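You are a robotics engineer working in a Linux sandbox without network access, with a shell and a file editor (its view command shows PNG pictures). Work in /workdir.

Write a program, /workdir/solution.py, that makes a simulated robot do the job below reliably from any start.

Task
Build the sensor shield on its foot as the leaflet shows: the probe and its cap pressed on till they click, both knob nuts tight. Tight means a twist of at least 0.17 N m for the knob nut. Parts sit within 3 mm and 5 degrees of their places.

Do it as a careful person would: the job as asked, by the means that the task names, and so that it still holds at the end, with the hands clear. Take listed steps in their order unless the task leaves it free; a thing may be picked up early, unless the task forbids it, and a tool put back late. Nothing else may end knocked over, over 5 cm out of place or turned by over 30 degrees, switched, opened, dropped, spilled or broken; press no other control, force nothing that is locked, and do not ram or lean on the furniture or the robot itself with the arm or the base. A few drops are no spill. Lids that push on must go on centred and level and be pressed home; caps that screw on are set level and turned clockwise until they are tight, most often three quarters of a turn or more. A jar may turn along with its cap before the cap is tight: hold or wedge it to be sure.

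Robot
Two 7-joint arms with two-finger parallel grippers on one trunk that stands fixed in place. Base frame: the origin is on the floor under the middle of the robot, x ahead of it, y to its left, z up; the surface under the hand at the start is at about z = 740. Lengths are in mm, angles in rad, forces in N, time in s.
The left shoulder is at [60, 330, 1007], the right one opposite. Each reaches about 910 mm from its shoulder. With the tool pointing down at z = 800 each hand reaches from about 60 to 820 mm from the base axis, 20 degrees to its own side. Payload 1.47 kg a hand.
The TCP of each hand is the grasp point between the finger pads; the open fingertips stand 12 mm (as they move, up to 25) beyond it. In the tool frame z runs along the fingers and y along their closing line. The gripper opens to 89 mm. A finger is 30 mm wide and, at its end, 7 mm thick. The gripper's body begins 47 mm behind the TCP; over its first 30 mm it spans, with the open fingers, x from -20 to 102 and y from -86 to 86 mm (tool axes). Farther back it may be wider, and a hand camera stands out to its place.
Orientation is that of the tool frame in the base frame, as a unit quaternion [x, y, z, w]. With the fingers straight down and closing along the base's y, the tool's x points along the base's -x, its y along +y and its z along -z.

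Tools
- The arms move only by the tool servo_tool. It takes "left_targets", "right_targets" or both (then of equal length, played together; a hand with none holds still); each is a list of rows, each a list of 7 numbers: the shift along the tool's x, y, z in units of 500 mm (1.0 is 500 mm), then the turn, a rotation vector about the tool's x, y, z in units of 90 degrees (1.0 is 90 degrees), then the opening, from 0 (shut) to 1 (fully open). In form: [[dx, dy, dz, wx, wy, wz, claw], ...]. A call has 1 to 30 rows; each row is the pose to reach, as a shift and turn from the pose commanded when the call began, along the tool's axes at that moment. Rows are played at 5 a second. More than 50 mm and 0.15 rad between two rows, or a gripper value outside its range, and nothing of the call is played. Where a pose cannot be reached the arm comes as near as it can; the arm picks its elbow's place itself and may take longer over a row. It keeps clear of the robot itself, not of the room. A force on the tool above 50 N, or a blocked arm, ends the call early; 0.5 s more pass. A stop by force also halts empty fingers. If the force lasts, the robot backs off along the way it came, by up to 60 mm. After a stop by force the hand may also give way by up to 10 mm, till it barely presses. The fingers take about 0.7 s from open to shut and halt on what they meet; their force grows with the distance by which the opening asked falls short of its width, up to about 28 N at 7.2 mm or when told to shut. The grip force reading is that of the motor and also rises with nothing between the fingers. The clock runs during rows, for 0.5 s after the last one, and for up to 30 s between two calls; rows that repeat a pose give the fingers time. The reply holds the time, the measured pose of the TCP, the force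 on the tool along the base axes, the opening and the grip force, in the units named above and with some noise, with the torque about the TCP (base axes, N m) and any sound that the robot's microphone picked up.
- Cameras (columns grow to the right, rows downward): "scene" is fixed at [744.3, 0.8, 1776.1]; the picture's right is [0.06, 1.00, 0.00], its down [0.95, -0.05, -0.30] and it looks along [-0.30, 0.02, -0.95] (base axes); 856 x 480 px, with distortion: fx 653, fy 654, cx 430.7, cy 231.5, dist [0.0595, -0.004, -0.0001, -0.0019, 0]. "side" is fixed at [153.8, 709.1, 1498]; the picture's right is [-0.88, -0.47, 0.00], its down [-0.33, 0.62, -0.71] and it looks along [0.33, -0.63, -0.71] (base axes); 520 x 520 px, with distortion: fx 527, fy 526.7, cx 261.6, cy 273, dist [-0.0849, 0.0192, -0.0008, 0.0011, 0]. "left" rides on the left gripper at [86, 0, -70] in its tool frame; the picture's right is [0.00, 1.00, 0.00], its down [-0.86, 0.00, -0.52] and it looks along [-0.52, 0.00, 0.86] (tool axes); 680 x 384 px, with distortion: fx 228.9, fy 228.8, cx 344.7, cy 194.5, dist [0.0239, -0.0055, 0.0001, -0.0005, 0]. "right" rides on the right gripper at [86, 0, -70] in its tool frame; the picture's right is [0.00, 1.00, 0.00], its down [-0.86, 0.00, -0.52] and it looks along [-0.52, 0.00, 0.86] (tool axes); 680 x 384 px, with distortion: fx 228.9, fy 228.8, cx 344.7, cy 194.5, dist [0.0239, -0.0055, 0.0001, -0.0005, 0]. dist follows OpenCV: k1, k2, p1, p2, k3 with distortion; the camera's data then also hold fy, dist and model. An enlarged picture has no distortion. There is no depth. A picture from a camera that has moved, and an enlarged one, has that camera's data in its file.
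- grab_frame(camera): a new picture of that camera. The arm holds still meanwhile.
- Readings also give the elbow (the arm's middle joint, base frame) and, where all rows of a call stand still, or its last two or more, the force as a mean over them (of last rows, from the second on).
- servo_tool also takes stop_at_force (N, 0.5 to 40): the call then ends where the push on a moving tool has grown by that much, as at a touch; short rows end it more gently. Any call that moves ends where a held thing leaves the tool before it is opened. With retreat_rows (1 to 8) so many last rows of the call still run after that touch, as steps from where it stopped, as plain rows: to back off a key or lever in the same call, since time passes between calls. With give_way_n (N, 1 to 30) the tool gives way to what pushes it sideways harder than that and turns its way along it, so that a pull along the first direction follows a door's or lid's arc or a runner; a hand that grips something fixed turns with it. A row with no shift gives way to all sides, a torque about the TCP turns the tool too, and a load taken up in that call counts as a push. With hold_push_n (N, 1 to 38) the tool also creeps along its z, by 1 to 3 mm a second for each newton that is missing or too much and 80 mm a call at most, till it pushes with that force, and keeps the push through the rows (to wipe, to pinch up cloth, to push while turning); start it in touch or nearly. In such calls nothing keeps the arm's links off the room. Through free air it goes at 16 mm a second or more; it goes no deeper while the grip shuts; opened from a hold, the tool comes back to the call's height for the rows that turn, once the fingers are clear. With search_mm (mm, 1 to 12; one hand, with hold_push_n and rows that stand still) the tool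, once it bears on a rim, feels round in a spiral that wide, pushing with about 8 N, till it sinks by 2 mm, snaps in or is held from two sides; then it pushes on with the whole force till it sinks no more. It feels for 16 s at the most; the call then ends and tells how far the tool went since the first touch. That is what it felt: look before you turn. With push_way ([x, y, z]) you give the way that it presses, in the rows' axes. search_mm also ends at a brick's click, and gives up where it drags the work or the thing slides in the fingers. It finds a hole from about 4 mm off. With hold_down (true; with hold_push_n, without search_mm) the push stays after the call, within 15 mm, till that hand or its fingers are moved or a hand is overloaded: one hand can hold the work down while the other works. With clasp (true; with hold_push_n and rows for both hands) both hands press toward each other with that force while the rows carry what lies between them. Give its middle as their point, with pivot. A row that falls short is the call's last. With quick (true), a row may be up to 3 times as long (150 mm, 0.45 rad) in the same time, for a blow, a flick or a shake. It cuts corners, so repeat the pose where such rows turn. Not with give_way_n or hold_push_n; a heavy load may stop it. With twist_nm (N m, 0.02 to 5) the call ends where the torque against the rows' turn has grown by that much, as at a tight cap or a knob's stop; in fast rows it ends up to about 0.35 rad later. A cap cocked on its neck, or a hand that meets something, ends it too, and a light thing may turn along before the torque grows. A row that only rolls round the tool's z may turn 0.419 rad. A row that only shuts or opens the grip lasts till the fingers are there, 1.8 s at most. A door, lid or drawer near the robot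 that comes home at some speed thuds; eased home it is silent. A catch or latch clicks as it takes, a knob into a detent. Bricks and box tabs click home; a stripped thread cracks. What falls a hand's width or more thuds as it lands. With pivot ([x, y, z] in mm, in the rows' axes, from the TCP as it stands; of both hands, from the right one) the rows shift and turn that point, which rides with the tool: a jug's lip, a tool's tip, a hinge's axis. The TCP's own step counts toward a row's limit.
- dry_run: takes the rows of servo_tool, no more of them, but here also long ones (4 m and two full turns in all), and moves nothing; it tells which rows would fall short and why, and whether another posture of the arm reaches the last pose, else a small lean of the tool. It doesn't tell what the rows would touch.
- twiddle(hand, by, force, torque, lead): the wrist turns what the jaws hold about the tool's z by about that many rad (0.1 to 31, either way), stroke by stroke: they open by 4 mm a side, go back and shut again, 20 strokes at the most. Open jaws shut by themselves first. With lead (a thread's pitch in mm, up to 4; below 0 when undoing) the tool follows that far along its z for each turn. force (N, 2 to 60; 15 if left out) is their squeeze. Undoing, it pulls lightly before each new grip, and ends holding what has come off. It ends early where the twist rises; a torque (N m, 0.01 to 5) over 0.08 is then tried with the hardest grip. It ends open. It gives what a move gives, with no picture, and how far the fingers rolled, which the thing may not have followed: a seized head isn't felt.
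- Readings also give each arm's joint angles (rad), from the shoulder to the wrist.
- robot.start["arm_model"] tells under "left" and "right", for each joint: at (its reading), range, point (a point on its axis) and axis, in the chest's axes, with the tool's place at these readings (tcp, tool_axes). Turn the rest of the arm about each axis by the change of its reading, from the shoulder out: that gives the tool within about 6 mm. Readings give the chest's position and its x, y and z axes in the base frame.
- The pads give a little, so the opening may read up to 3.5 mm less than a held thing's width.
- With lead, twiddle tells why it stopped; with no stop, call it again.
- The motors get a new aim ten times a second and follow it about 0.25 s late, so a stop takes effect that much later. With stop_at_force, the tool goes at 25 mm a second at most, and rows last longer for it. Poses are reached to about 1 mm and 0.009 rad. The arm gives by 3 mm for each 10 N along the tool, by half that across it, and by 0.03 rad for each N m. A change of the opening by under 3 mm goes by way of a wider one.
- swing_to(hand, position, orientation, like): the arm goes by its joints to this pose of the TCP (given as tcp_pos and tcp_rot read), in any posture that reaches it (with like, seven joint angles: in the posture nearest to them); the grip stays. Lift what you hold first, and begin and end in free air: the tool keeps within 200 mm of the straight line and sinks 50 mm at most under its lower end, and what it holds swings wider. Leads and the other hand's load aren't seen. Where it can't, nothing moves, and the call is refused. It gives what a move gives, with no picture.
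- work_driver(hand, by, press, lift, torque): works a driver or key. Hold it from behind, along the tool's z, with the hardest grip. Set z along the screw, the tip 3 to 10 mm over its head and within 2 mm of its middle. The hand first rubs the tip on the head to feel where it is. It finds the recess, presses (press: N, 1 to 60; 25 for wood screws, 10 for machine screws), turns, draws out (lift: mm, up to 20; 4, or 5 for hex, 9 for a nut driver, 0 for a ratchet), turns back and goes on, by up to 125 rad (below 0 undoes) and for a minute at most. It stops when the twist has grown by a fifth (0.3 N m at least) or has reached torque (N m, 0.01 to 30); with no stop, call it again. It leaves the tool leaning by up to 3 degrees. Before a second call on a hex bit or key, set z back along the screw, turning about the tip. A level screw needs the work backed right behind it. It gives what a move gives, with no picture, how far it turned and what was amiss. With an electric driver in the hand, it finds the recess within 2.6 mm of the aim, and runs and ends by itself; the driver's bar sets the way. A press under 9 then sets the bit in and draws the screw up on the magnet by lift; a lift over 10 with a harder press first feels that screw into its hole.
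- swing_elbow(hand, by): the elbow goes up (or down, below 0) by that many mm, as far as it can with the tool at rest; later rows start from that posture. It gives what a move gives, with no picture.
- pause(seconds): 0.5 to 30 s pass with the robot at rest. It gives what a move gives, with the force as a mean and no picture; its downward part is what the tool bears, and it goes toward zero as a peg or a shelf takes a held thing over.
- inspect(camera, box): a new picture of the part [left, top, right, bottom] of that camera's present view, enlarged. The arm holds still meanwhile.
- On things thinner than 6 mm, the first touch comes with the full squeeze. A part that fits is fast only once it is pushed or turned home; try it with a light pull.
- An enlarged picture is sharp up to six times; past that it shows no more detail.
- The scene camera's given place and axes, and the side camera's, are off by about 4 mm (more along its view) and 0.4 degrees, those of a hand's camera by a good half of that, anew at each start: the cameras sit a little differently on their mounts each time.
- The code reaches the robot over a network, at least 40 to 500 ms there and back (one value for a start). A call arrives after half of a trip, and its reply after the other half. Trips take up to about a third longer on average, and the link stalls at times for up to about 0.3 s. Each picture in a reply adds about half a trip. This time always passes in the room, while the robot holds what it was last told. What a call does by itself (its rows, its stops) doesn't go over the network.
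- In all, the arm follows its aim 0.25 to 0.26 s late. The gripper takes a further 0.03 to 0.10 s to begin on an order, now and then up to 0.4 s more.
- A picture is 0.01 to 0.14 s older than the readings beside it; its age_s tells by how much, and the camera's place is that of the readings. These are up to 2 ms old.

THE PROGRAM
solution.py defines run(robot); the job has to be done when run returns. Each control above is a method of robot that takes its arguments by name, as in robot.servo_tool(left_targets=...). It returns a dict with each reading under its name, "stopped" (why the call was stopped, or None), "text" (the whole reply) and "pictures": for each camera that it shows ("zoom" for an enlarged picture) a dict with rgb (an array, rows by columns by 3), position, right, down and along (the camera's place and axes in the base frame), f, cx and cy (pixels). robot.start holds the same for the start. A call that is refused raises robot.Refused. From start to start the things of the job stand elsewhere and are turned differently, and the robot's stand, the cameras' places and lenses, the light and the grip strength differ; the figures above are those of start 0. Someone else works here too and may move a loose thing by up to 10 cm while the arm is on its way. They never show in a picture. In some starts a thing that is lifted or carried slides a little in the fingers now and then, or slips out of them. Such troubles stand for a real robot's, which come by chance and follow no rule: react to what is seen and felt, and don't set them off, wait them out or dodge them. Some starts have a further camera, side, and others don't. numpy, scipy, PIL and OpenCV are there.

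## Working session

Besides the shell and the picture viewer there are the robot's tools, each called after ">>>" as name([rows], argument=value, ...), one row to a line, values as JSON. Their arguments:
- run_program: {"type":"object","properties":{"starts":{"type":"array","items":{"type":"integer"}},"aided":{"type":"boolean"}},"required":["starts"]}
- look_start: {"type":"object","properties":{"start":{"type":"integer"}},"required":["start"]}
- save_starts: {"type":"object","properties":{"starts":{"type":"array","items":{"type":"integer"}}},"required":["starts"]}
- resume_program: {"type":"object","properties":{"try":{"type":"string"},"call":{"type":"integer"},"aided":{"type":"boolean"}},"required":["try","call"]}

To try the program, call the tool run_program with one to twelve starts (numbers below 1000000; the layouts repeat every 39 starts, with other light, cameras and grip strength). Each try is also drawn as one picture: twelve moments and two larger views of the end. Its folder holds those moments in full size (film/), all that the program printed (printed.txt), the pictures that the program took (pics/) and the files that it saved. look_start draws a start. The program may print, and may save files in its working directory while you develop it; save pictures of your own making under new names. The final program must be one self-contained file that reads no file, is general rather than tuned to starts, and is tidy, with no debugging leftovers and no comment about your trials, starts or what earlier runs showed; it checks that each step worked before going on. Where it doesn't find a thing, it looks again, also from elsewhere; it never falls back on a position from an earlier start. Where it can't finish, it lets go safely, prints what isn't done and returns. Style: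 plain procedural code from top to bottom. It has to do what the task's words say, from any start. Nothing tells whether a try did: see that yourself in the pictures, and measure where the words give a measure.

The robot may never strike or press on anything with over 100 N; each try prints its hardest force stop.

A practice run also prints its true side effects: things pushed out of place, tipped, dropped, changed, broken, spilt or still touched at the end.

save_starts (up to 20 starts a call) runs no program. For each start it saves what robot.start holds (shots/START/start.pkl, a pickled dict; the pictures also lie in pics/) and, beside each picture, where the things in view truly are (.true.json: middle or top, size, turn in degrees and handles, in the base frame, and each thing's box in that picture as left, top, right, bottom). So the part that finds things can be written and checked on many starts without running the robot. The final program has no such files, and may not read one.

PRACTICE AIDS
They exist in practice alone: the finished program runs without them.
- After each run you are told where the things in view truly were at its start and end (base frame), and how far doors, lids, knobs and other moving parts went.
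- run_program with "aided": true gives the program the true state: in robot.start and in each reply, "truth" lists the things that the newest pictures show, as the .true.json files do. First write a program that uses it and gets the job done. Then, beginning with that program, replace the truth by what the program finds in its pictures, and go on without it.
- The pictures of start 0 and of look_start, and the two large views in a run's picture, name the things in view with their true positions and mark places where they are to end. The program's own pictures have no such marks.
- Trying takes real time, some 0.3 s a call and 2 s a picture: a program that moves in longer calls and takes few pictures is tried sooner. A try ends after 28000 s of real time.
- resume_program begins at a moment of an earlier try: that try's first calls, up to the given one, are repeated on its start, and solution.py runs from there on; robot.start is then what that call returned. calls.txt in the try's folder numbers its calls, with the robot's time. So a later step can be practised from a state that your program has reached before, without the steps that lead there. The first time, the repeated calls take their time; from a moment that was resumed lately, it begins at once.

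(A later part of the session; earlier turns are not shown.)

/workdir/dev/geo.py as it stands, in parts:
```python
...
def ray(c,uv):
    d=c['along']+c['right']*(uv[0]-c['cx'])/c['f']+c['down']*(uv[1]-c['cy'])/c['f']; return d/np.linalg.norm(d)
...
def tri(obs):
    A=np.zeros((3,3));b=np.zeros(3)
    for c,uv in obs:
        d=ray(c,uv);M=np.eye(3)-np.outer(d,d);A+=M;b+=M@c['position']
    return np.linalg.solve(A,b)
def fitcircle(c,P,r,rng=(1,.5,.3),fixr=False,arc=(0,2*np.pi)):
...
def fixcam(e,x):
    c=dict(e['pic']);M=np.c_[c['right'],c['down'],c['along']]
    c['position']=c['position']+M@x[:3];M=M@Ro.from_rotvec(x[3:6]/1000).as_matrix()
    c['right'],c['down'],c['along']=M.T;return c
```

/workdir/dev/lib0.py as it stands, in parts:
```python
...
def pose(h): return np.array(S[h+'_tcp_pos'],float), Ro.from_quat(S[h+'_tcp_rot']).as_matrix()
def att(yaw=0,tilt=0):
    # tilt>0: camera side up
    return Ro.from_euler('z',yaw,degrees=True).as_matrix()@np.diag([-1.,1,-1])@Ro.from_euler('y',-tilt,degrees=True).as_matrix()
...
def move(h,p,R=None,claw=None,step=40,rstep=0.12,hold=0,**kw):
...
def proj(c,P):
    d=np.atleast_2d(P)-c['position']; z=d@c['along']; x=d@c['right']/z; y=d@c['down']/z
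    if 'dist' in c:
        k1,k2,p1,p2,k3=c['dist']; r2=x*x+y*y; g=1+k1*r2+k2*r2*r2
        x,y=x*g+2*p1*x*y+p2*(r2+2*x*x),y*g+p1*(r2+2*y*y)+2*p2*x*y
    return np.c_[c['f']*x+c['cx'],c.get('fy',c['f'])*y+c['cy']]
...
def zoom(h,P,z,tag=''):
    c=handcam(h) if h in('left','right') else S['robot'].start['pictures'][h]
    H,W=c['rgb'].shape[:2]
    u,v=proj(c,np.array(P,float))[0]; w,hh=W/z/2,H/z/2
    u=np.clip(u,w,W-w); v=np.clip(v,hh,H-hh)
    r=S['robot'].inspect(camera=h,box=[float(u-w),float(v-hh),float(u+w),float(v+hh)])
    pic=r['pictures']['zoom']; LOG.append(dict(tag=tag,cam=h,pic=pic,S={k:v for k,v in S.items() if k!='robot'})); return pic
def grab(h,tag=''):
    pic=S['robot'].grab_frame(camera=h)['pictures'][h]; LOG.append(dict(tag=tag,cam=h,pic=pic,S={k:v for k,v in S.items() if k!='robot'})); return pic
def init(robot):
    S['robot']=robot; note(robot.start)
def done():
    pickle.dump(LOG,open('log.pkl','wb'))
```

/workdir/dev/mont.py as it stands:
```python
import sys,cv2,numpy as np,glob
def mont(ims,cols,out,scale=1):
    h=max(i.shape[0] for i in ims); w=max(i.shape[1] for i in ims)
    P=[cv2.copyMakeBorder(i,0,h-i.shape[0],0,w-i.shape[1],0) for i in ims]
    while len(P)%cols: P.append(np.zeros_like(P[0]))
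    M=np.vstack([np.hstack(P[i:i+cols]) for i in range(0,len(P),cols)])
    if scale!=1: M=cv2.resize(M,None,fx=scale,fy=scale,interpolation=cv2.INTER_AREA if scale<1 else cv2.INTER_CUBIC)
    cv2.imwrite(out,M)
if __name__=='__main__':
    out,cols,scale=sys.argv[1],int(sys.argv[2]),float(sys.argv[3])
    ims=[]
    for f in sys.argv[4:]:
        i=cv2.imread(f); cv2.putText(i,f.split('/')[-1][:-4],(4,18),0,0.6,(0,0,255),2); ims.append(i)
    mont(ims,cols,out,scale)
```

View /workdir/pics/a.png

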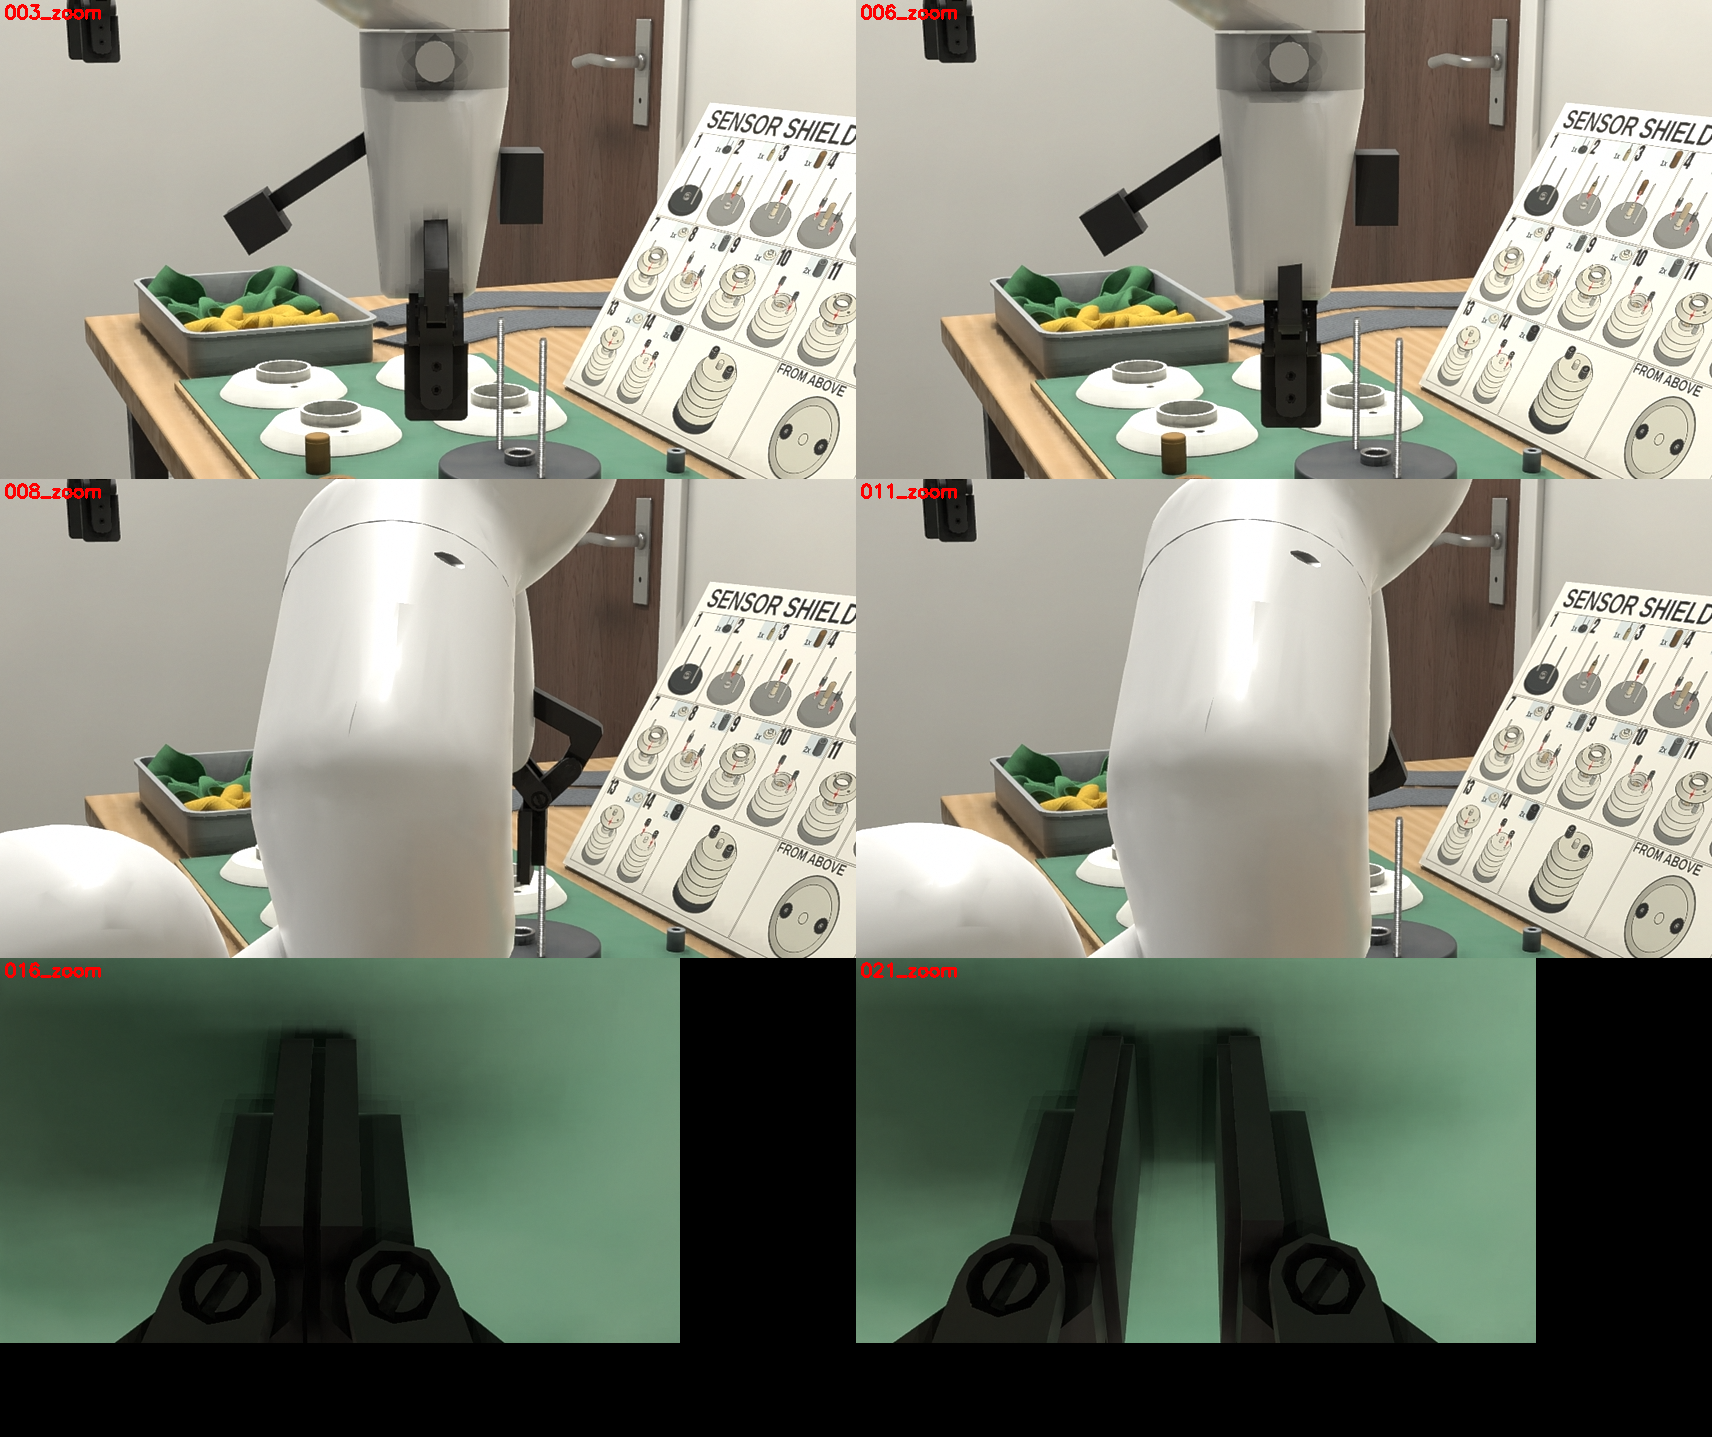

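```bash
cd /workdir; python3 - <<'E'
import pickle,numpy as np
from scipy.spatial.transform import Rotation as Ro
np.set_printoptions(suppress=True,precision=4,linewidth=150)
for h in('left','right'):
  A=[]
  for s in range(40):
    S=pickle.load(open(f'/workdir/shots/{s}/start.pkl','rb'))
    c=S['pictures'][h];R=Ro.from_quat(S[h+'_tcp_rot']).as_matrix();p=np.array(S[h+'_tcp_pos'])
    A.append(np.r_[R.T@(c['position']-p),R.T@c['right'],R.T@c['along'],c['f'],c['cx'],c['cy'],c['dist'][0]])
  A=np.array(A);print(A.mean(0),'\n',A.std(0))
E
cat dev/lib0.py > solution.py; cat >> solution.py <<'E'
def run(robot):
    init(robot)
    move('left',[330,480,1060],att(60))
    h='right'
    F=np.array([630,20,770.])
    for p,yaw,tilt in [([580,0,950],0,0),([600,0,950],-60,0),([600,-20,950],-130,0),([590,-20,950],-200,10),([600,-20,950],-270,0),([590,-20,930],-150,45),([560,0,950],-60,-25)]:
        if yaw==-200: move(h,p,att(-165))
        if yaw==-150: move(h,p,att(-200))
        if tilt==-25: move(h,p,att(-100))
        r=move(h,p,att(yaw,tilt),hold=1); print(r['stopped'],r[h+'_joint angles'])
        zoom(h,F+[0,0,70],2.2,'foot');zoom(h,F,6,'sock')
    for p,yaw,tilt in [([540,-130,860],-10,0),([520,-130,880],-10,-25),([560,-170,860],-90,0)]:
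        r=move(h,p,att(yaw,tilt),hold=1); print(r['stopped'],r[h+'_joint angles'])
        zoom(h,[555,-120,765],5,'cap');zoom(h,[593,-198,775],5,'probe');zoom(h,[590,-146,759],6,'spacer');zoom(h,[680,-150,764],3,'roof')
    for p,yaw,tilt in [([520,140,880],0,0),([500,120,900],-60,0)]:
        move(h,pose(h)[0]*[1,1,0]+[0,0,950]);move(h,np.array(p)*[1,1,0]+[0,0,950],att(yaw,tilt))
        r=move(h,p,att(yaw,tilt),hold=1); print(r['stopped'],r[h+'_joint angles'])
        zoom(h,[535,185,764],2.2,'ring')
    move(h,[500,120,950])
    for p,yaw,tilt in [([560,-360,860],-30,0),([560,-380,860],-100,0)]:
        move(h,np.array(p)*[1,1,0]+[0,0,950],att(yaw,tilt));r=move(h,p,att(yaw,tilt),hold=1); print(r['stopped'],r[h+'_joint angles'])
        zoom(h,[590,-405,750],4,'nut');grab(h)
    done()
E
```

```text
[ 85.6671   0.126  -71.0688   0.0004   1.      -0.0004  -0.5172   0.0005   0.8558 228.9    344.7    194.5      0.0239] 
 [0.8248 0.662  0.2509 0.0011 0.     0.0008 0.0007 0.0009 0.0004 0.     0.     0.     0.    ]
[ 85.8042  -0.0449 -69.9207   0.0003   1.      -0.0003  -0.5174   0.0004   0.8557 228.9    344.7    194.5      0.0239] 
 [0.8104 0.9246 0.1394 0.0012 0.     0.0009 0.0009 0.0008 0.0005 0.     0.     0.     0.    ]
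```

>>> run_program(starts=[10])

```text
start 10: the program ran to its end; ended at 64 s after 57 calls; force stops 0; side effects: none; picture: runs/006_start10/film.png
truly, at the start (base frame, mm): shield spacer middle [436.0, 34.0, 748.0], turned 127.0 degrees; shield spacer middle [515.0, -145.0, 759.0], turned -172.0 degrees; louvre ring middle [535.0, 185.0, 763.0], turned -90.0 degrees; shield spacer middle [438.0, -8.0, 748.0], turned 97.0 degrees; shield spacer middle [458.0, -191.0, 759.0], turned 2.0 degrees; louvre ring middle [535.0, 335.0, 763.0], turned -90.0 degrees; shield spacer middle [665.0, -406.0, 746.0], turned -9.0 degrees; shield spacer middle [590.0, -146.0, 759.0], turned 44.0 degrees; louvre ring middle [685.0, 185.0, 763.0], turned -90.0 degrees; shield spacer middle [778.0, -259.0, 748.0], turned -38.0 degrees; shield spacer middle [796.0, -293.0, 746.0], turned -91.0 degrees; louvre ring middle [685.0, 335.0, 763.0], turned -90.0 degrees; shield spacer middle [433.0, -95.0, 748.0], turned 115.0 degrees; shield spacer middle [517.0, -184.0, 759.0], turned 49.0 degrees; shield roof middle [680.0, -150.0, 764.0], turned -90.0 degrees; temperature probe middle [593.0, -198.0, 775.0], turned 174.0 degrees
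truly, at the end (base frame, mm): shield spacer middle [436.0, 34.0, 748.0], turned 127.0 degrees; shield spacer middle [515.0, -145.0, 759.0], turned -172.0 degrees; louvre ring middle [535.0, 185.0, 763.0], turned -90.0 degrees; shield spacer middle [438.0, -8.0, 748.0], turned 97.0 degrees; shield spacer middle [458.0, -191.0, 759.0], turned 2.0 degrees; louvre ring middle [535.0, 335.0, 763.0], turned -90.0 degrees; shield spacer middle [665.0, -406.0, 746.0], turned -9.0 degrees; shield spacer middle [590.0, -146.0, 759.0], turned 44.0 degrees; louvre ring middle [685.0, 185.0, 763.0], turned -90.0 degrees; shield spacer middle [778.0, -259.0, 748.0], turned -38.0 degrees; shield spacer middle [796.0, -293.0, 746.0], turned -91.0 degrees; louvre ring middle [685.0, 335.0, 763.0], turned -90.0 degrees; shield spacer middle [433.0, -95.0, 748.0], turned 115.0 degrees; shield spacer middle [517.0, -184.0, 759.0], turned 49.0 degrees; shield roof middle [680.0, -150.0, 764.0], turned -90.0 degrees; temperature probe middle [593.0, -198.0, 775.0], turned 174.0 degrees
None [3.053, -0.759, -2.129, 1.333, -0.635, 1.388, -2.234]
None [3.061, -0.84, -2.082, 1.251, -0.714, 1.433, -1.182]
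None [3.023, -0.78, -2.126, 1.311, -0.653, 1.395, -0.01]
None [3.067, -0.84, -2.169, 1.169, -0.506, 1.518, 1.136]
None [3.046, -0.757, -2.173, 1.307, -0.613, 1.382, 2.419]
None [3.056, -1.232, -1.592, 1.005, -1.126, 1.878, 1.108]
None [2.751, -1.508, -1.241, 1.422, -1.182, 1.67, -0.962]
None [2.429, -1.543, -1.339, 1.888, -1.47, 1.78, -1.78]
None [2.59, -1.557, -1.307, 1.499, -1.141, 1.997, -1.868]
None [2.344, -1.435, -1.412, 1.868, -1.398, 1.682, -0.475]
None [3.06, -1.147, -1.564, 1.306, -1.166, 1.681, -1.536]
None [3.063, -1.166, -1.552, 1.311, -1.183, 1.682, -1.422]
None [1.892, -1.375, -1.435, 1.967, -1.337, 1.623, -1.88]
None [1.848, -1.267, -1.494, 1.967, -1.262, 1.524, -0.717]
```

```bash
cd /workdir; python3 dev/mont.py pics/a.png 3 0.9 $(ls runs/006_start10/pics/*zoom.png | sed -n '11,12p;19,22p;15,16p;27,30p')
```

```text
(no output)
```

View /workdir/pics/a.png

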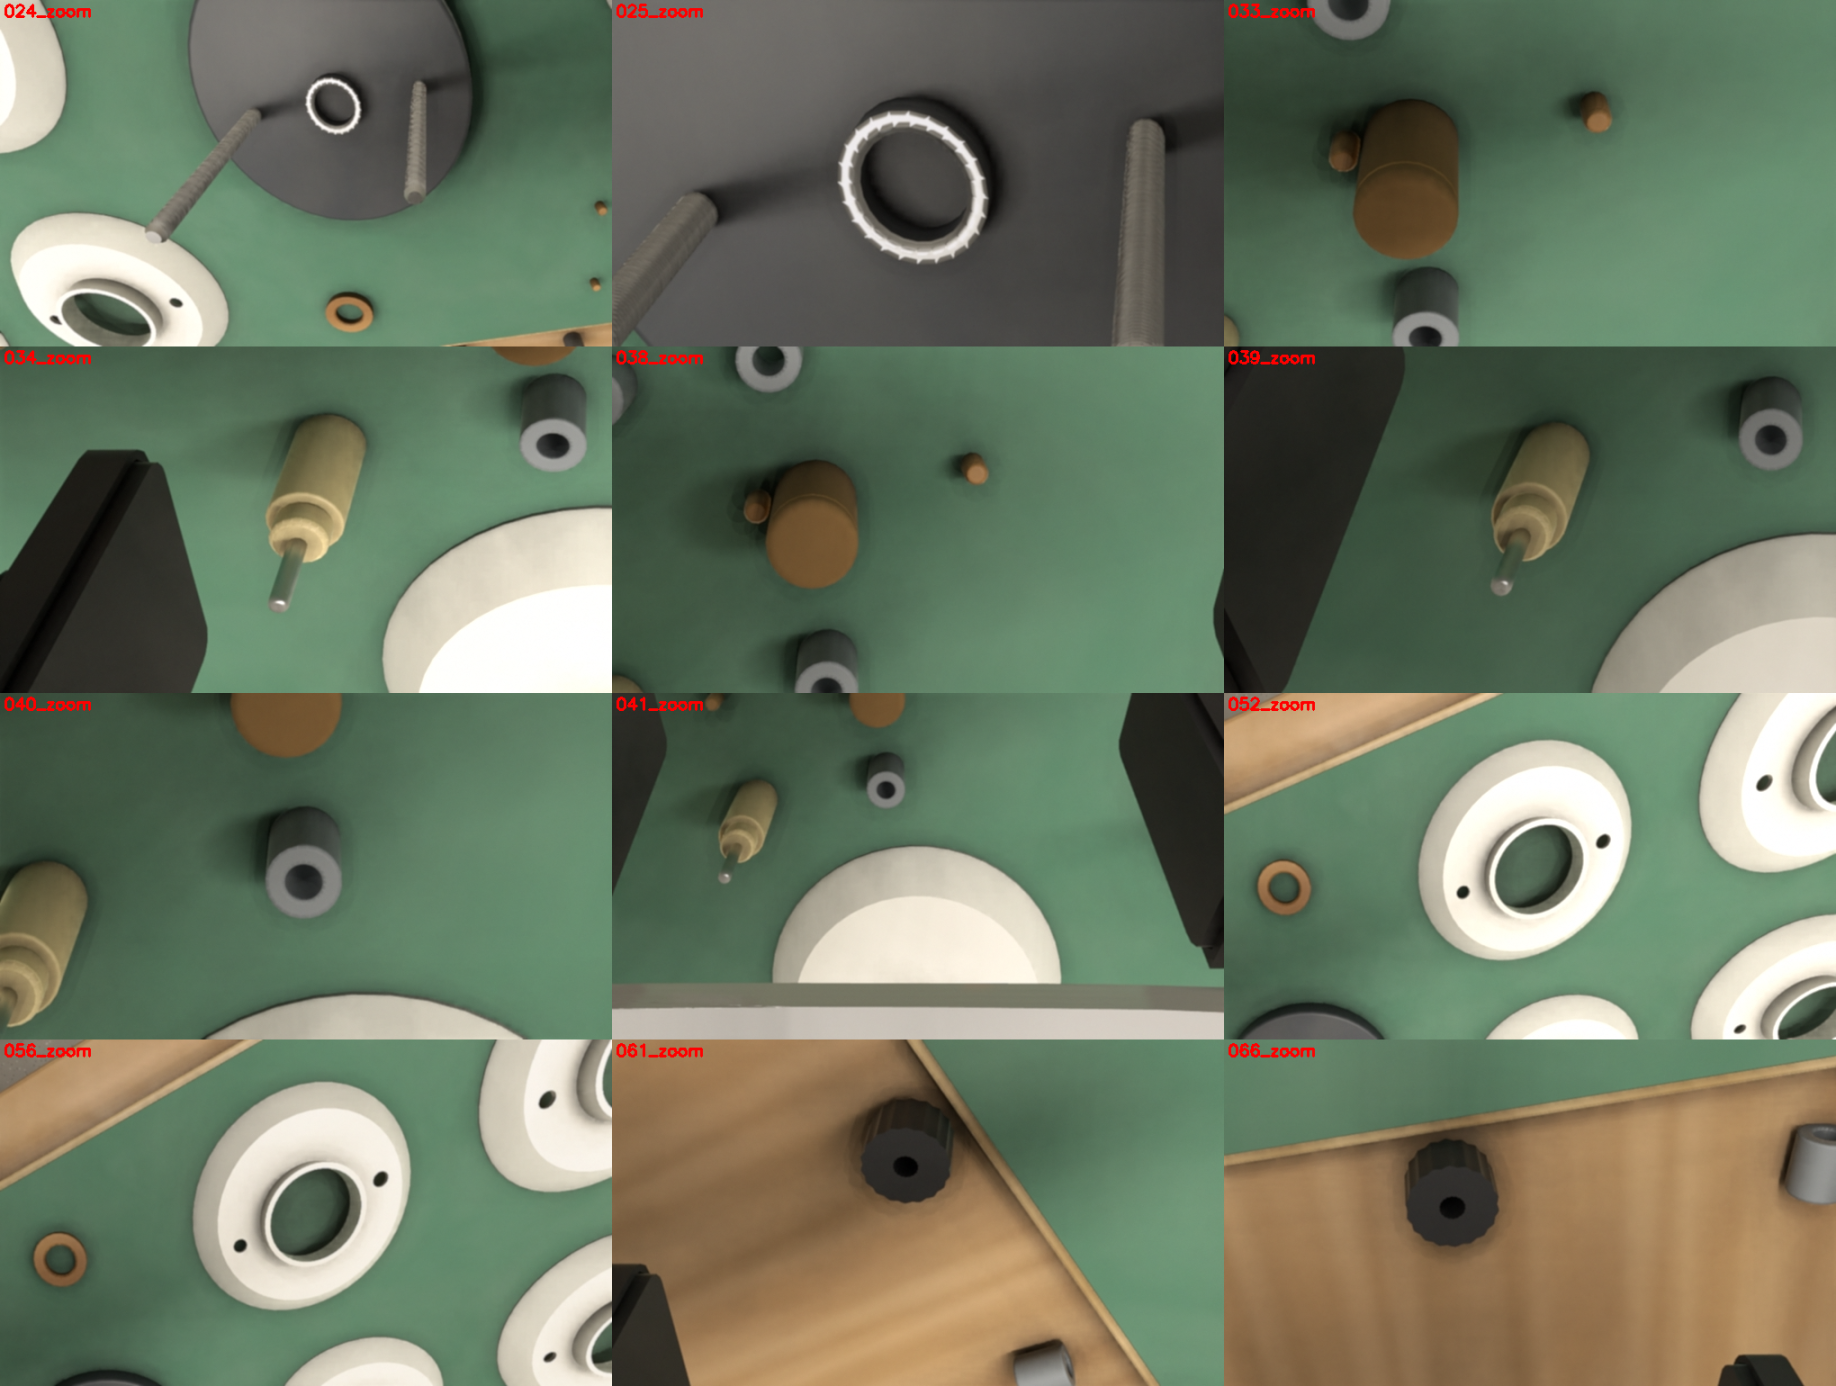

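```bash
cd /workdir; cat > dev/m3.py <<'E'
import pickle,sys
sys.path.insert(0,'dev')
from geo import *
from mont import mont
np.set_printoptions(suppress=True,precision=2,linewidth=150)
L=pickle.load(open('runs/006_start10/log.pkl','rb'))
foot=[e for e in L if e['tag']=='foot']
def gsearch(c,P,r,rng=5):
    img=gaussian_filter(c['rgb'].astype(float),(0.8,0.8,0))
    a=np.linspace(0,2*np.pi,32,endpoint=False);D=np.c_[np.cos(a),np.sin(a),0*a]
    g=np.arange(-rng,rng,0.25);O=np.array([[x,y,0] for x in g for y in g])
    def samp(rr):
        uv=proj(c,(P+O[:,None]+D*rr).reshape(-1,3));return np.stack([map_coordinates(img[...,k],[uv[:,1],uv[:,0]],order=1) for k in range(3)],-1).reshape(len(O),32,3)
    i,o=samp(r-.35),samp(r+.35)
    s=np.sqrt(np.linalg.norm(i-o,axis=2)).mean(1)-np.sqrt(np.linalg.norm(i-i.mean(1,keepdims=True),axis=2)).mean(1)
    return P+O[s.argmax()]
obs=[]
for e in foot:
    c=e['pic']
    for k,P in enumerate(([630,57,870.],[630,-17,870.])):
        uv=proj(c,np.array(P))[0]
        if not(10<uv[0]<670 and 10<uv[1]<374): continue
        Q=gsearch(c,np.array(P),2.0);Q,r,q=fitcircle(c,Q,2.0,(.5,.3));print(k,Q,round(r,2),round(q,3));obs.append((e,k,proj(c,Q)[0]))
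def res(x):
    out=[]
    for e,k,uv in obs:
        c=fixcam(e,x);P=x[6+3*k:9+3*k];out+=list((proj(c,P)[0]-uv)/c['f']*((P-c['position'])@c['along']))
    return np.r_[out,x[:3]*0.02,x[3:6]*0.01]
s=least_squares(res,np.r_[np.zeros(6),630,57,870,630,-17,870],loss='cauchy',f_scale=.2)
print(s.x);print(s.fun[:-6].reshape(-1,2).T)
X=s.x[:6]
def multi(tag,P,r,h,rngs=(1.5,.8,.4),arc=None,free=(0,1,2,3)):
    x=np.array([P[0],P[1],h,r],float);cams=[fixcam(e,X) for e in L if e['tag'] in tag]
    a=np.linspace(0,2*np.pi,90,endpoint=False);D=np.c_[np.cos(a),np.sin(a),0*a]
    for g in rngs:
        M=[]
        for c in cams:
            img=gaussian_filter(c['rgb'].astype(float),(0.8,0.8,0));t=np.linspace(-g,g,41)
            d=D
            if arc:
                v=c['position'][:2]-x[:2];v/=np.linalg.norm(v);d=D[D[:,:2]@v*arc>0.2]
            uv=proj(c,(x[:3]+d[:,None]*(x[3]+t)[None,:,None]).reshape(-1,3))
            V=np.stack([map_coordinates(img[...,k],[uv[:,1],uv[:,0]],order=1,mode='nearest') for k in range(3)],-1).reshape(-1,41,3)
            G=np.linalg.norm(V[:,2:]-V[:,:-2],axis=2);k=G.argmax(1)
            U=uv.reshape(-1,41,2)[np.arange(len(k)),k+1];U=U[(U[:,0]>2)&(U[:,0]<677)&(U[:,1]>2)&(U[:,1]<381)]
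            M.append((c['position'],np.array([ray(c,u) for u in U]).reshape(-1,3)))
        def f(y):
            z=x.copy();z[list(free)]=y
            return np.concatenate([np.linalg.norm((o+d*((z[2]-o[2])/d[:,2:]))[:,:2]-z[:2],axis=1)-z[3] for o,d in M])
        s=least_squares(f,x[list(free)],loss='cauchy',f_scale=g/6);x[list(free)]=s.x
    print(tag,x,np.median(abs(s.fun)).round(3));return x
multi(['foot'],[630,20],60,765,(4,2,1,.5))
multi(['foot'],[630,20],60,751,(2,1,.5),arc=1)
for r,h in((11.5,772),(9.5,773),(8.2,771)): multi(['sock'],[630,20],r,h,(.8,.5,.3))
multi(['sock'],[630,20],8.3,765,(1,.5,.3),arc=-1)
x=multi(['spacer'],[590,-146],7,767);multi(['spacer'],x,3.5,767,(.8,.4))
x=multi(['probe'],[593,-198],8,779,(1.5,1,.5));multi(['probe'],x,8,751,arc=1);multi(['probe'],x,5.5,785,(1,.5));multi(['probe'],x,1.5,799,(.6,.4))
x=multi(['ring'],[535,185],58,751,(2,1,.5),arc=1);multi(['ring'],x,47,765,(3,2,1));multi(['ring'],x,25,775,(1.5,1,.5));multi(['ring'],x,22.5,775,(1,.5))
multi(['ring'],[535,148],3.7,765);multi(['ring'],[535,222],3.7,765)
cs=[fixcam(e,X) for e in L if e['tag']=='cap'];p=tri([(cs[0],((1406-1224)/.9,215/.9)),(cs[1],((812-612)/.9,(544-346)/.9))]);print(p)
x=multi(['cap'],p,10,781,(2,1,.5));multi(['cap'],x,10,751,arc=1)
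cs=[fixcam(e,X) for e in L if e['tag']=='nut'];p=tri([(cs[0],((905-612)/.9,(1166-1038)/.9)),(cs[1],((1452-1224)/.9,(1207-1038)/.9))]);print(p)
x=multi(['nut'],p,3,p[2],(1,.5));multi(['nut'],x,11,x[2],(1,.5));multi(['nut'],x,11,740,arc=1)
x=multi(['roof'],[680,-150],58,751,(2,1,.5),arc=1);multi(['roof'],x,47,765,(3,2,1));multi(['roof'],x,8,777,(2,1,.5));multi(['roof'],[680,-187],3.7,765)
ims=[e['pic']['rgb'][...,::-1] for e in L if e['tag']=='roof'];mont([ims[0],ims[2]],2,'pics/a.png')
E
python3 dev/m3.py
```

```text
0 [627.61  54.86 870.  ] 1.9 0.116
1 [627.57 -17.28 870.  ] 1.84 0.129
0 [628.26  55.69 870.  ] 1.97 0.091
1 [628.67 -15.95 870.  ] 2.07 0.123
0 [629.88  54.83 870.  ] 1.98 0.037
1 [632.47 -12.43 870.  ] 1.99 0.132
0 [630.08  53.18 870.  ] 1.96 0.097
1 [630.37 -18.34 870.  ] 2.05 0.095
0 [625.65  55.76 870.  ] 2.5 0.15
1 [628.98 -19.1  870.  ] 1.98 0.087
0 [630.55  52.79 870.  ] 1.93 0.093
1 [630.51 -18.35 870.  ] 1.99 0.099
0 [628.09  55.95 870.  ] 1.95 0.091
1 [628.32 -16.5  870.  ] 1.91 0.082
[  0.36   1.56  -2.23   6.62  -2.78   2.43 629.94  55.79 868.3  629.84 -17.85 868.22]
[[-0.05  0.11  0.02 -0.21 -0.03  0.56  0.08  0.17 -3.49  0.02 -0.08 -0.16 -0.05  0.05]
 [-0.01  0.04  0.    0.12 -0.1   4.78  0.09  0.12 -1.86 -0.05 -0.01 -0.21  0.06 -0.11]]
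['foot'] [629.78  18.92 767.    58.74] 0.255
['foot'] [629.66  18.76 755.73  60.13] 0.236
['sock'] [629.82  19.1  773.77  10.94] 0.139
['sock'] [629.9   19.24 773.92   9.35] 0.146
['sock'] [630.22  19.4  771.46   9.  ] 0.158
['sock'] [630.09  19.17 765.65   8.66] 0.128
['spacer'] [ 589.93 -146.96  766.51    6.96] 0.056
['spacer'] [ 589.93 -146.99  766.58    3.41] 0.056
['probe'] [ 592.88 -198.86  776.28    7.96] 0.089
['probe'] [ 592.94 -198.86  751.07    7.82] 0.089
['probe'] [ 592.73 -199.04  783.44    5.51] 0.194
['probe'] [ 593.29 -198.91  797.91    1.57] 0.101
['ring'] [534.45 183.78 753.76  57.75] 0.101
['ring'] [534.75 184.05 765.95  47.  ] 0.11
['ring'] [533.16 182.49 776.93  23.55] 0.149
['ring'] [534.46 183.81 776.6   22.15] 0.098
['ring'] [534.6  147.11 765.72   3.3 ] 0.115
['ring'] [534.73 220.96 765.94   3.41] 0.13
[ 552.52 -142.95  777.38]
['cap'] [ 552.   -142.95  778.27    9.39] 0.078
['cap'] [ 552.04 -142.83  750.59    9.36] 0.052
[ 571.94 -396.63  758.77]
['nut'] [ 571.97 -396.65  758.16    3.06] 0.045
['nut'] [ 572.02 -396.7   757.91   11.18] 0.138
['nut'] [ 571.98 -398.57  740.42   11.56] 0.175
['roof'] [ 680.2  -151.15  751.36   58.06] 0.053
['roof'] [ 680.66 -151.37  764.28   47.27] 0.113
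['roof'] [ 680.48 -151.32  775.42    7.67] 0.165
['roof'] [ 680.71 -188.75  764.03    3.56] 0.155
```

View /workdir/pics/a.png

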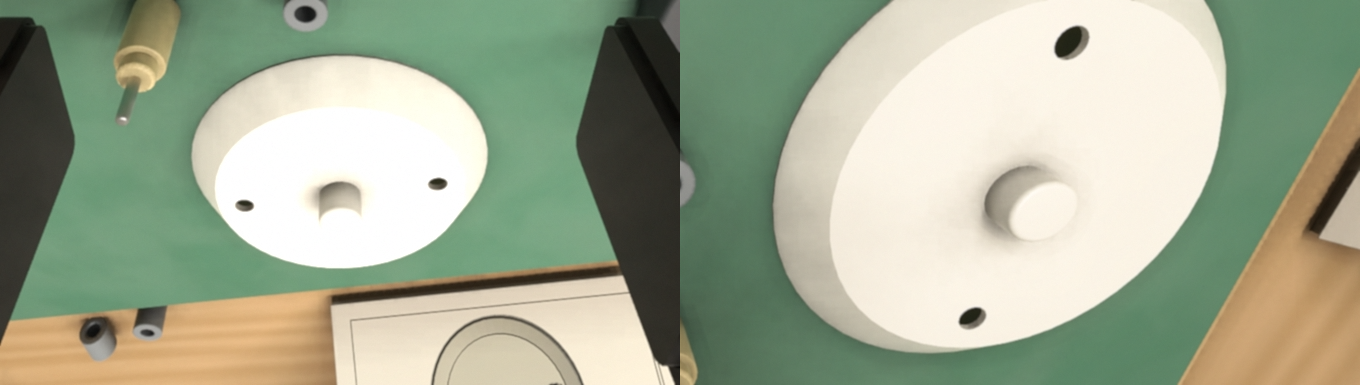

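```bash
cd /workdir; cat > dev/lib1.py <<'E'
import numpy as np, pickle, cv2
from scipy.spatial.transform import Rotation as Ro
S={}
SH={'left':np.array([60,330.]),'right':np.array([60,-330.])}
D=np.diag([-1.,1,-1])
def att(yaw,tilt=0,lean=0):
    return Ro.from_euler('ZXY',[yaw,lean,-tilt],degrees=True).as_matrix()@D
def angles(R):
    y,l,t=Ro.from_matrix(R@D).as_euler('ZXY',degrees=True); return y,-t,l
def note(r):
    S.update({k:v for k,v in r.items() if k!='pictures'}); return r
def pose(h): return np.array(S[h+'_tcp_pos'],float), Ro.from_quat(S[h+'_tcp_rot']).as_matrix()
def az(h,p): return np.degrees(np.arctan2(p[1]-SH[h][1],p[0]-SH[h][0]))
CLAW={'left':1.,'right':1.}
def path(h,p0,R0,p,R):
    a0=np.array(angles(R0));a1=np.array(angles(R))
    a0[0]=(a0[0]-az(h,p0))%360+az(h,p0);a1[0]=(a1[0]-az(h,p))%360+az(h,p)
    n=int(max(1,np.ceil(np.linalg.norm(p-p0)/45),np.ceil(np.linalg.norm(a1-a0)/6)))
    return [(p0+(p-p0)*i/n,att(*(a0+(a1-a0)*i/n))) for i in range(1,n+1)]
def go(h,p,R):
    p=np.array(p,float);p0,R0=pose(h);W=path(h,p0,R0,p,R)
    for k in range(0,len(W),30):
        rows=[[float(v) for v in(*(R0.T@(q-p0)/500),*(Ro.from_matrix(R0.T@Q).as_rotvec()/(np.pi/2)),CLAW[h])] for q,Q in W[k:k+30]]
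        r=note(S['robot'].servo_tool(**{h+'_targets':rows}))
        if r['stopped']: break
        p0,R0=W[k:k+30][-1]
    p1,R1=pose(h)
    return r,np.linalg.norm(p1-p).round(1),Ro.from_matrix(R1@R.T).magnitude().round(3)
E
cat dev/lib1.py > solution.py; cat >> solution.py <<'E'
def run(robot):
    S['robot']=robot;note(robot.start)
    out=open('o.txt','w')
    print(angles(att(30,20,5)),att(0,30).round(2),file=out)
    go('left',[330,480,1060],att(60))
    h='right'
    for mode in (0,1):
      if mode==1:
        r=note(robot.swing_to(hand=h,position=[450,-330,1000],orientation=list(Ro.from_matrix(att(180)).as_quat()),like=[0,0,0,1.5,0,1.5,0]))
        print('SWING',r['text'][:0],r['time'],r[h+'_joint angles'],r[h+'_elbow'],file=out)
      for p,psi,tilt in [([400,-300,930],180,0),([530,70,930],180,0),([530,70,930],30,0),([230,-200,850],30,0),([230,-200,850],330,0),([230,-200,850],270,-30),([430,0,930],180,60),([630,190,930],180,60),([530,70,930],180,90),([700,-200,930],90,-30),([400,-100,850],90,-30),([400,-100,850],20,-30),([400,-100,850],180,-30),([400,-100,850],340,-30),([400,-300,930],180,0)]:
        r,e,a=go(h,p,att(psi+az(h,p),tilt))
        print(p,psi,tilt,'|',r['stopped'],e,a,r['time'],np.round(r[h+'_joint angles'],2),np.round(r[h+'_elbow']),file=out)
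    out.close()
E
```

```text
(no output)
```

>>> run_program(starts=[0])

```text
start 0: the program crashed; ended at 3 s after 1 calls; force stops 0; side effects: none; picture: runs/007_start0/film.png
truly, at the start (base frame, mm): shield spacer middle [327.0, -320.0, 748.0], turned 9.0 degrees; shield spacer middle [547.0, 155.0, 759.0], turned 97.0 degrees; louvre ring middle [435.0, 235.0, 763.0], turned -90.0 degrees; shield spacer middle [439.0, -90.0, 759.0], turned 155.0 degrees; shield spacer middle [479.0, -89.0, 759.0], turned -63.0 degrees; louvre ring middle [435.0, 385.0, 763.0], turned -90.0 degrees; shield spacer middle [551.0, -341.0, 746.0], turned -2.0 degrees; shield spacer middle [444.0, 12.0, 759.0], turned 118.0 degrees; louvre ring middle [585.0, 235.0, 763.0], turned -90.0 degrees; shield spacer middle [360.0, -52.0, 759.0], turned -97.0 degrees; shield spacer middle [336.0, 19.0, 748.0], turned -129.0 degrees; louvre ring middle [585.0, 385.0, 763.0], turned -90.0 degrees; shield spacer middle [663.0, -146.0, 759.0], turned -131.0 degrees; shield spacer middle [336.0, -156.0, 748.0], turned -26.0 degrees; shield roof middle [580.0, -100.0, 764.0], turned -90.0 degrees; temperature probe middle [439.0, 90.0, 775.0], turned 111.0 degrees
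truly, at the end (base frame, mm): shield spacer middle [327.0, -320.0, 748.0], turned 9.0 degrees; shield spacer middle [547.0, 155.0, 759.0], turned 97.0 degrees; louvre ring middle [435.0, 235.0, 763.0], turned -90.0 degrees; shield spacer middle [439.0, -90.0, 759.0], turned 155.0 degrees; shield spacer middle [479.0, -89.0, 759.0], turned -63.0 degrees; louvre ring middle [435.0, 385.0, 763.0], turned -90.0 degrees; shield spacer middle [551.0, -341.0, 746.0], turned -2.0 degrees; shield spacer middle [444.0, 12.0, 759.0], turned 118.0 degrees; louvre ring middle [585.0, 235.0, 763.0], turned -90.0 degrees; shield spacer middle [360.0, -52.0, 759.0], turned -97.0 degrees; shield spacer middle [336.0, 19.0, 748.0], turned -129.0 degrees; louvre ring middle [585.0, 385.0, 763.0], turned -90.0 degrees; shield spacer middle [663.0, -146.0, 759.0], turned -131.0 degrees; shield spacer middle [336.0, -156.0, 748.0], turned -26.0 degrees; shield roof middle [580.0, -100.0, 764.0], turned -90.0 degrees; temperature probe middle [439.0, 90.0, 775.0], turned 111.0 degrees
Traceback (most recent call last):
  File "solution.py", line 33, in run
    go('left',[330,480,1060],att(60))
    ~~^^^^^^^^^^^^^^^^^^^^^^^^^^^^^^^
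  File "solution.py", line 28, in go
    return r,np.linalg.norm(p1-p).round(1),Ro.from_matrix(R1@R.T).magnitude().round(3)
                                           ^^^^^^^^^^^^^^^^^^^^^^^^^^^^^^^^^^^^^^^^
AttributeError: 'float' object has no attribute 'round'
```

```bash
cd /workdir; cat runs/007*/o.txt
```

```text
(np.float64(29.999999999999996), np.float64(19.999999999999996), np.float64(5.0000000000000195)) [[-0.87  0.    0.5 ]
 [ 0.    1.    0.  ]
 [-0.5   0.   -0.87]]
```

```bash
cd /workdir; for f in dev/lib1.py solution.py; do sed -i 's/\[yaw,lean,-tilt\]/[yaw,lean,tilt]/; s/return y,-t,l/return y,t,l/; s/Ro.from_matrix(R1@R.T).magnitude().round(3)/round(Ro.from_matrix(R1@R.T).magnitude(),3)/' $f; done
```

```text
(no output)
```

>>> run_program(starts=[0])

```text
start 0: the program ran to its end; ended at 146 s after 36 calls; force stops 0; side effects: none; picture: runs/008_start0/film.png
truly, at the start (base frame, mm): shield spacer middle [327.0, -320.0, 748.0], turned 9.0 degrees; shield spacer middle [547.0, 155.0, 759.0], turned 97.0 degrees; louvre ring middle [435.0, 235.0, 763.0], turned -90.0 degrees; shield spacer middle [439.0, -90.0, 759.0], turned 155.0 degrees; shield spacer middle [479.0, -89.0, 759.0], turned -63.0 degrees; louvre ring middle [435.0, 385.0, 763.0], turned -90.0 degrees; shield spacer middle [551.0, -341.0, 746.0], turned -2.0 degrees; shield spacer middle [444.0, 12.0, 759.0], turned 118.0 degrees; louvre ring middle [585.0, 235.0, 763.0], turned -90.0 degrees; shield spacer middle [360.0, -52.0, 759.0], turned -97.0 degrees; shield spacer middle [336.0, 19.0, 748.0], turned -129.0 degrees; louvre ring middle [585.0, 385.0, 763.0], turned -90.0 degrees; shield spacer middle [663.0, -146.0, 759.0], turned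 -131.0 degrees; shield spacer middle [336.0, -156.0, 748.0], turned -26.0 degrees; shield roof middle [580.0, -100.0, 764.0], turned -90.0 degrees; temperature probe middle [439.0, 90.0, 775.0], turned 111.0 degrees
truly, at the end (base frame, mm): shield spacer middle [327.0, -320.0, 748.0], turned 9.0 degrees; shield spacer middle [547.0, 155.0, 759.0], turned 97.0 degrees; louvre ring middle [435.0, 235.0, 763.0], turned -90.0 degrees; shield spacer middle [439.0, -90.0, 759.0], turned 155.0 degrees; shield spacer middle [479.0, -89.0, 759.0], turned -63.0 degrees; louvre ring middle [435.0, 385.0, 763.0], turned -90.0 degrees; shield spacer middle [551.0, -341.0, 746.0], turned -2.0 degrees; shield spacer middle [444.0, 12.0, 759.0], turned 118.0 degrees; louvre ring middle [585.0, 235.0, 763.0], turned -90.0 degrees; shield spacer middle [360.0, -52.0, 759.0], turned -97.0 degrees; shield spacer middle [336.0, 19.0, 748.0], turned -129.0 degrees; louvre ring middle [585.0, 385.0, 763.0], turned -90.0 degrees; shield spacer middle [663.0, -146.0, 759.0], turned -131.0 degrees; shield spacer middle [336.0, -156.0, 748.0], turned -26.0 degrees; shield roof middle [580.0, -100.0, 764.0], turned -90.0 degrees; temperature probe middle [439.0, 90.0, 775.0], turned 111.0 degrees
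```

```bash
cd /workdir; cat runs/008*/o.txt | cut -c1-250
```

```text
(np.float64(29.999999999999996), np.float64(19.999999999999996), np.float64(5.000000000000007)) [[-0.87  0.   -0.5 ]
 [ 0.    1.    0.  ]
 [ 0.5   0.   -0.87]]
[400, -300, 930] 180 0 | None 0.2 0.004 9.2 [ 0.66 -0.46 -0.54  2.53 -0.27  1.03  0.22] [   4. -406. 1289.]
[530, 70, 930] 180 0 | None 1.5 0.003 11.6 [ 0.92  0.56 -0.3   1.4   0.17  1.21 -0.1 ] [ 192. -185. 1228.]
[530, 70, 930] 30 0 | None 1.2 0.004 17.3 [ 1.22  0.64 -0.72  1.41  0.43  1.24  2.38] [ 162. -148. 1216.]
[230, -200, 850] 30 0 | None 0.9 0.006 19.9 [ 1.   -0.9  -0.44  3.05 -0.41  0.97  2.92] [ -28. -508. 1224.]
[230, -200, 850] 330 0 | None 0.9 0.007 31.1 [ 1.75 -1.62 -1.1   2.93 -1.12  1.71 -1.7 ] [ 162. -612. 1019.]
[230, -200, 850] 270 -30 | None 0.7 0.007 34.2 [ 2.07 -0.92 -0.94  2.88 -1.01  1.59 -0.35] [ 201. -501. 1209.]
[430, 0, 930] 180 60 | None 0.9 0.004 39.0 [ 2.1  -1.23 -1.48  2.63 -2.41  0.83  1.43] [ 247. -541. 1111.]
[630, 190, 930] 180 60 | None 1.9 0.002 41.1 [ 2.96 -1.38 -1.72  1.55 -2.27  0.69  1.1 ] [ 356. -329. 1055.]
[530, 70, 930] 180 90 | None 43.8 0.158 42.7 [ 2.55 -1.56 -1.68  2.12 -3.06  0.8   1.56] [ 333. -453. 1004.]
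[700, -200, 930] 90 -30 | None 1.8 0.007 49.0 [ 2.63 -1.64 -1.04  1.05 -1.39  1.82  2.  ] [ 338. -434. 1015.]
[400, -100, 850] 90 -30 | None 3.1 0.011 51.9 [ 2.08 -1.68 -1.44  2.28 -1.15  1.43  2.18] [ 248. -558.  984.]
[400, -100, 850] 20 -30 | None 1.4 0.008 55.1 [ 1.6  -0.33 -1.24  2.8  -0.55  0.02  3.06] [ 111. -407. 1289.]
[400, -100, 850] 180 -30 | None 1.4 0.006 61.9 [ 2.66 -1.09 -1.69  1.84 -0.81  1.75  0.67] [ 319. -406. 1134.]
[400, -100, 850] 340 -30 | None 0.6 0.006 68.0 [ 2.09 -1.33 -1.38  2.7  -1.82  1.38 -1.66] [ 245. -551. 1084.]
[400, -300, 930] 180 0 | None 0.7 0.002 75.5 [ 1.52 -1.18 -1.1   2.45 -0.97  1.55  0.83] [  93. -594. 1143.]
SWING  78.0 [-0.002, -0.284, 0.0, 2.239, 0.002, 1.189, 0.0] [28.0, -333.4, 1301.6]
[400, -300, 930] 180 0 | None 1.7 0.004 79.2 [ 0.05 -0.4   0.04  2.54  0.02  1.   -0.02] [  -6. -332. 1296.]
[530, 70, 930] 180 0 | None 1.4 0.003 81.5 [ 0.45  0.56  0.35  1.4  -0.2   1.21  0.11] [ 232. -226. 1226.]
[530, 70, 930] 30 0 | None 0.7 0.001 87.1 [ 0.78  0.54 -0.09  1.42  0.05  1.19  2.59] [ 202. -198. 1234.]
[230, -200, 850] 30 0 | None 1.4 0.007 90.5 [ 0.72 -0.84 -0.09  3.05 -0.08  0.92  2.68] [ -76. -455. 1242.]
[230, -200, 850] 330 0 | None 2.0 0.006 102.6 [ 1.59 -1.35 -1.03  2.96 -1.    1.44 -1.83] [ 108. -608. 1100.]
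[230, -200, 850] 270 -30 | None 0.4 0.007 105.5 [ 1.75 -0.7  -0.65  2.91 -0.85  1.34 -0.51] [ 120. -479. 1257.]
[430, 0, 930] 180 60 | None 0.9 0.006 110.5 [ 1.4   0.09 -0.71  2.78 -0.1  -0.76  0.11] [ 106. -271. 1297.]
[630, 190, 930] 180 60 | None 2.0 0.01 112.5 [ 0.87  0.74 -0.27  1.65 -0.47 -0.33  0.57] [ 223. -160. 1189.]
[530, 70, 930] 180 90 | None 1.4 0.012 114.4 [ 1.16  0.87 -0.55  2.22  0.07 -1.41  0.4 ] [ 184. -106. 1164.]
[700, -200, 930] 90 -30 | None 1.3 0.012 120.8 [ 0.51  0.95 -0.97  1.09  1.21  1.69  1.05] [ 307. -243. 1153.]
[400, -100, 850] 90 -30 | None 2.5 0.006 123.7 [ 1.67  0.37 -1.38  2.31  0.95  1.2   0.68] [  99. -210. 1278.]
[400, -100, 850] 20 -30 | None 0.7 0.007 126.7 [ 2.4   0.68 -1.8   2.68  1.61  0.75  1.58] [ -35. -174. 1243.]
[400, -100, 850] 180 -30 | None 0.7 0.005 132.7 [ 1.39  0.57 -0.93  1.87  0.36  1.47 -0.31] [ 137. -154. 1237.]
[400, -100, 850] 340 -30 | None 0.6 0.004 138.7 [ 1.64 -0.31 -1.11  2.68 -1.43  0.39 -1.6 ] [ 110. -394. 1295.]
[400, -300, 930] 180 0 | None 1.5 0.009 146.2 [ 0.98 -0.58 -0.82  2.52 -0.46  1.09  0.38] [  19. -458. 1268.]
```

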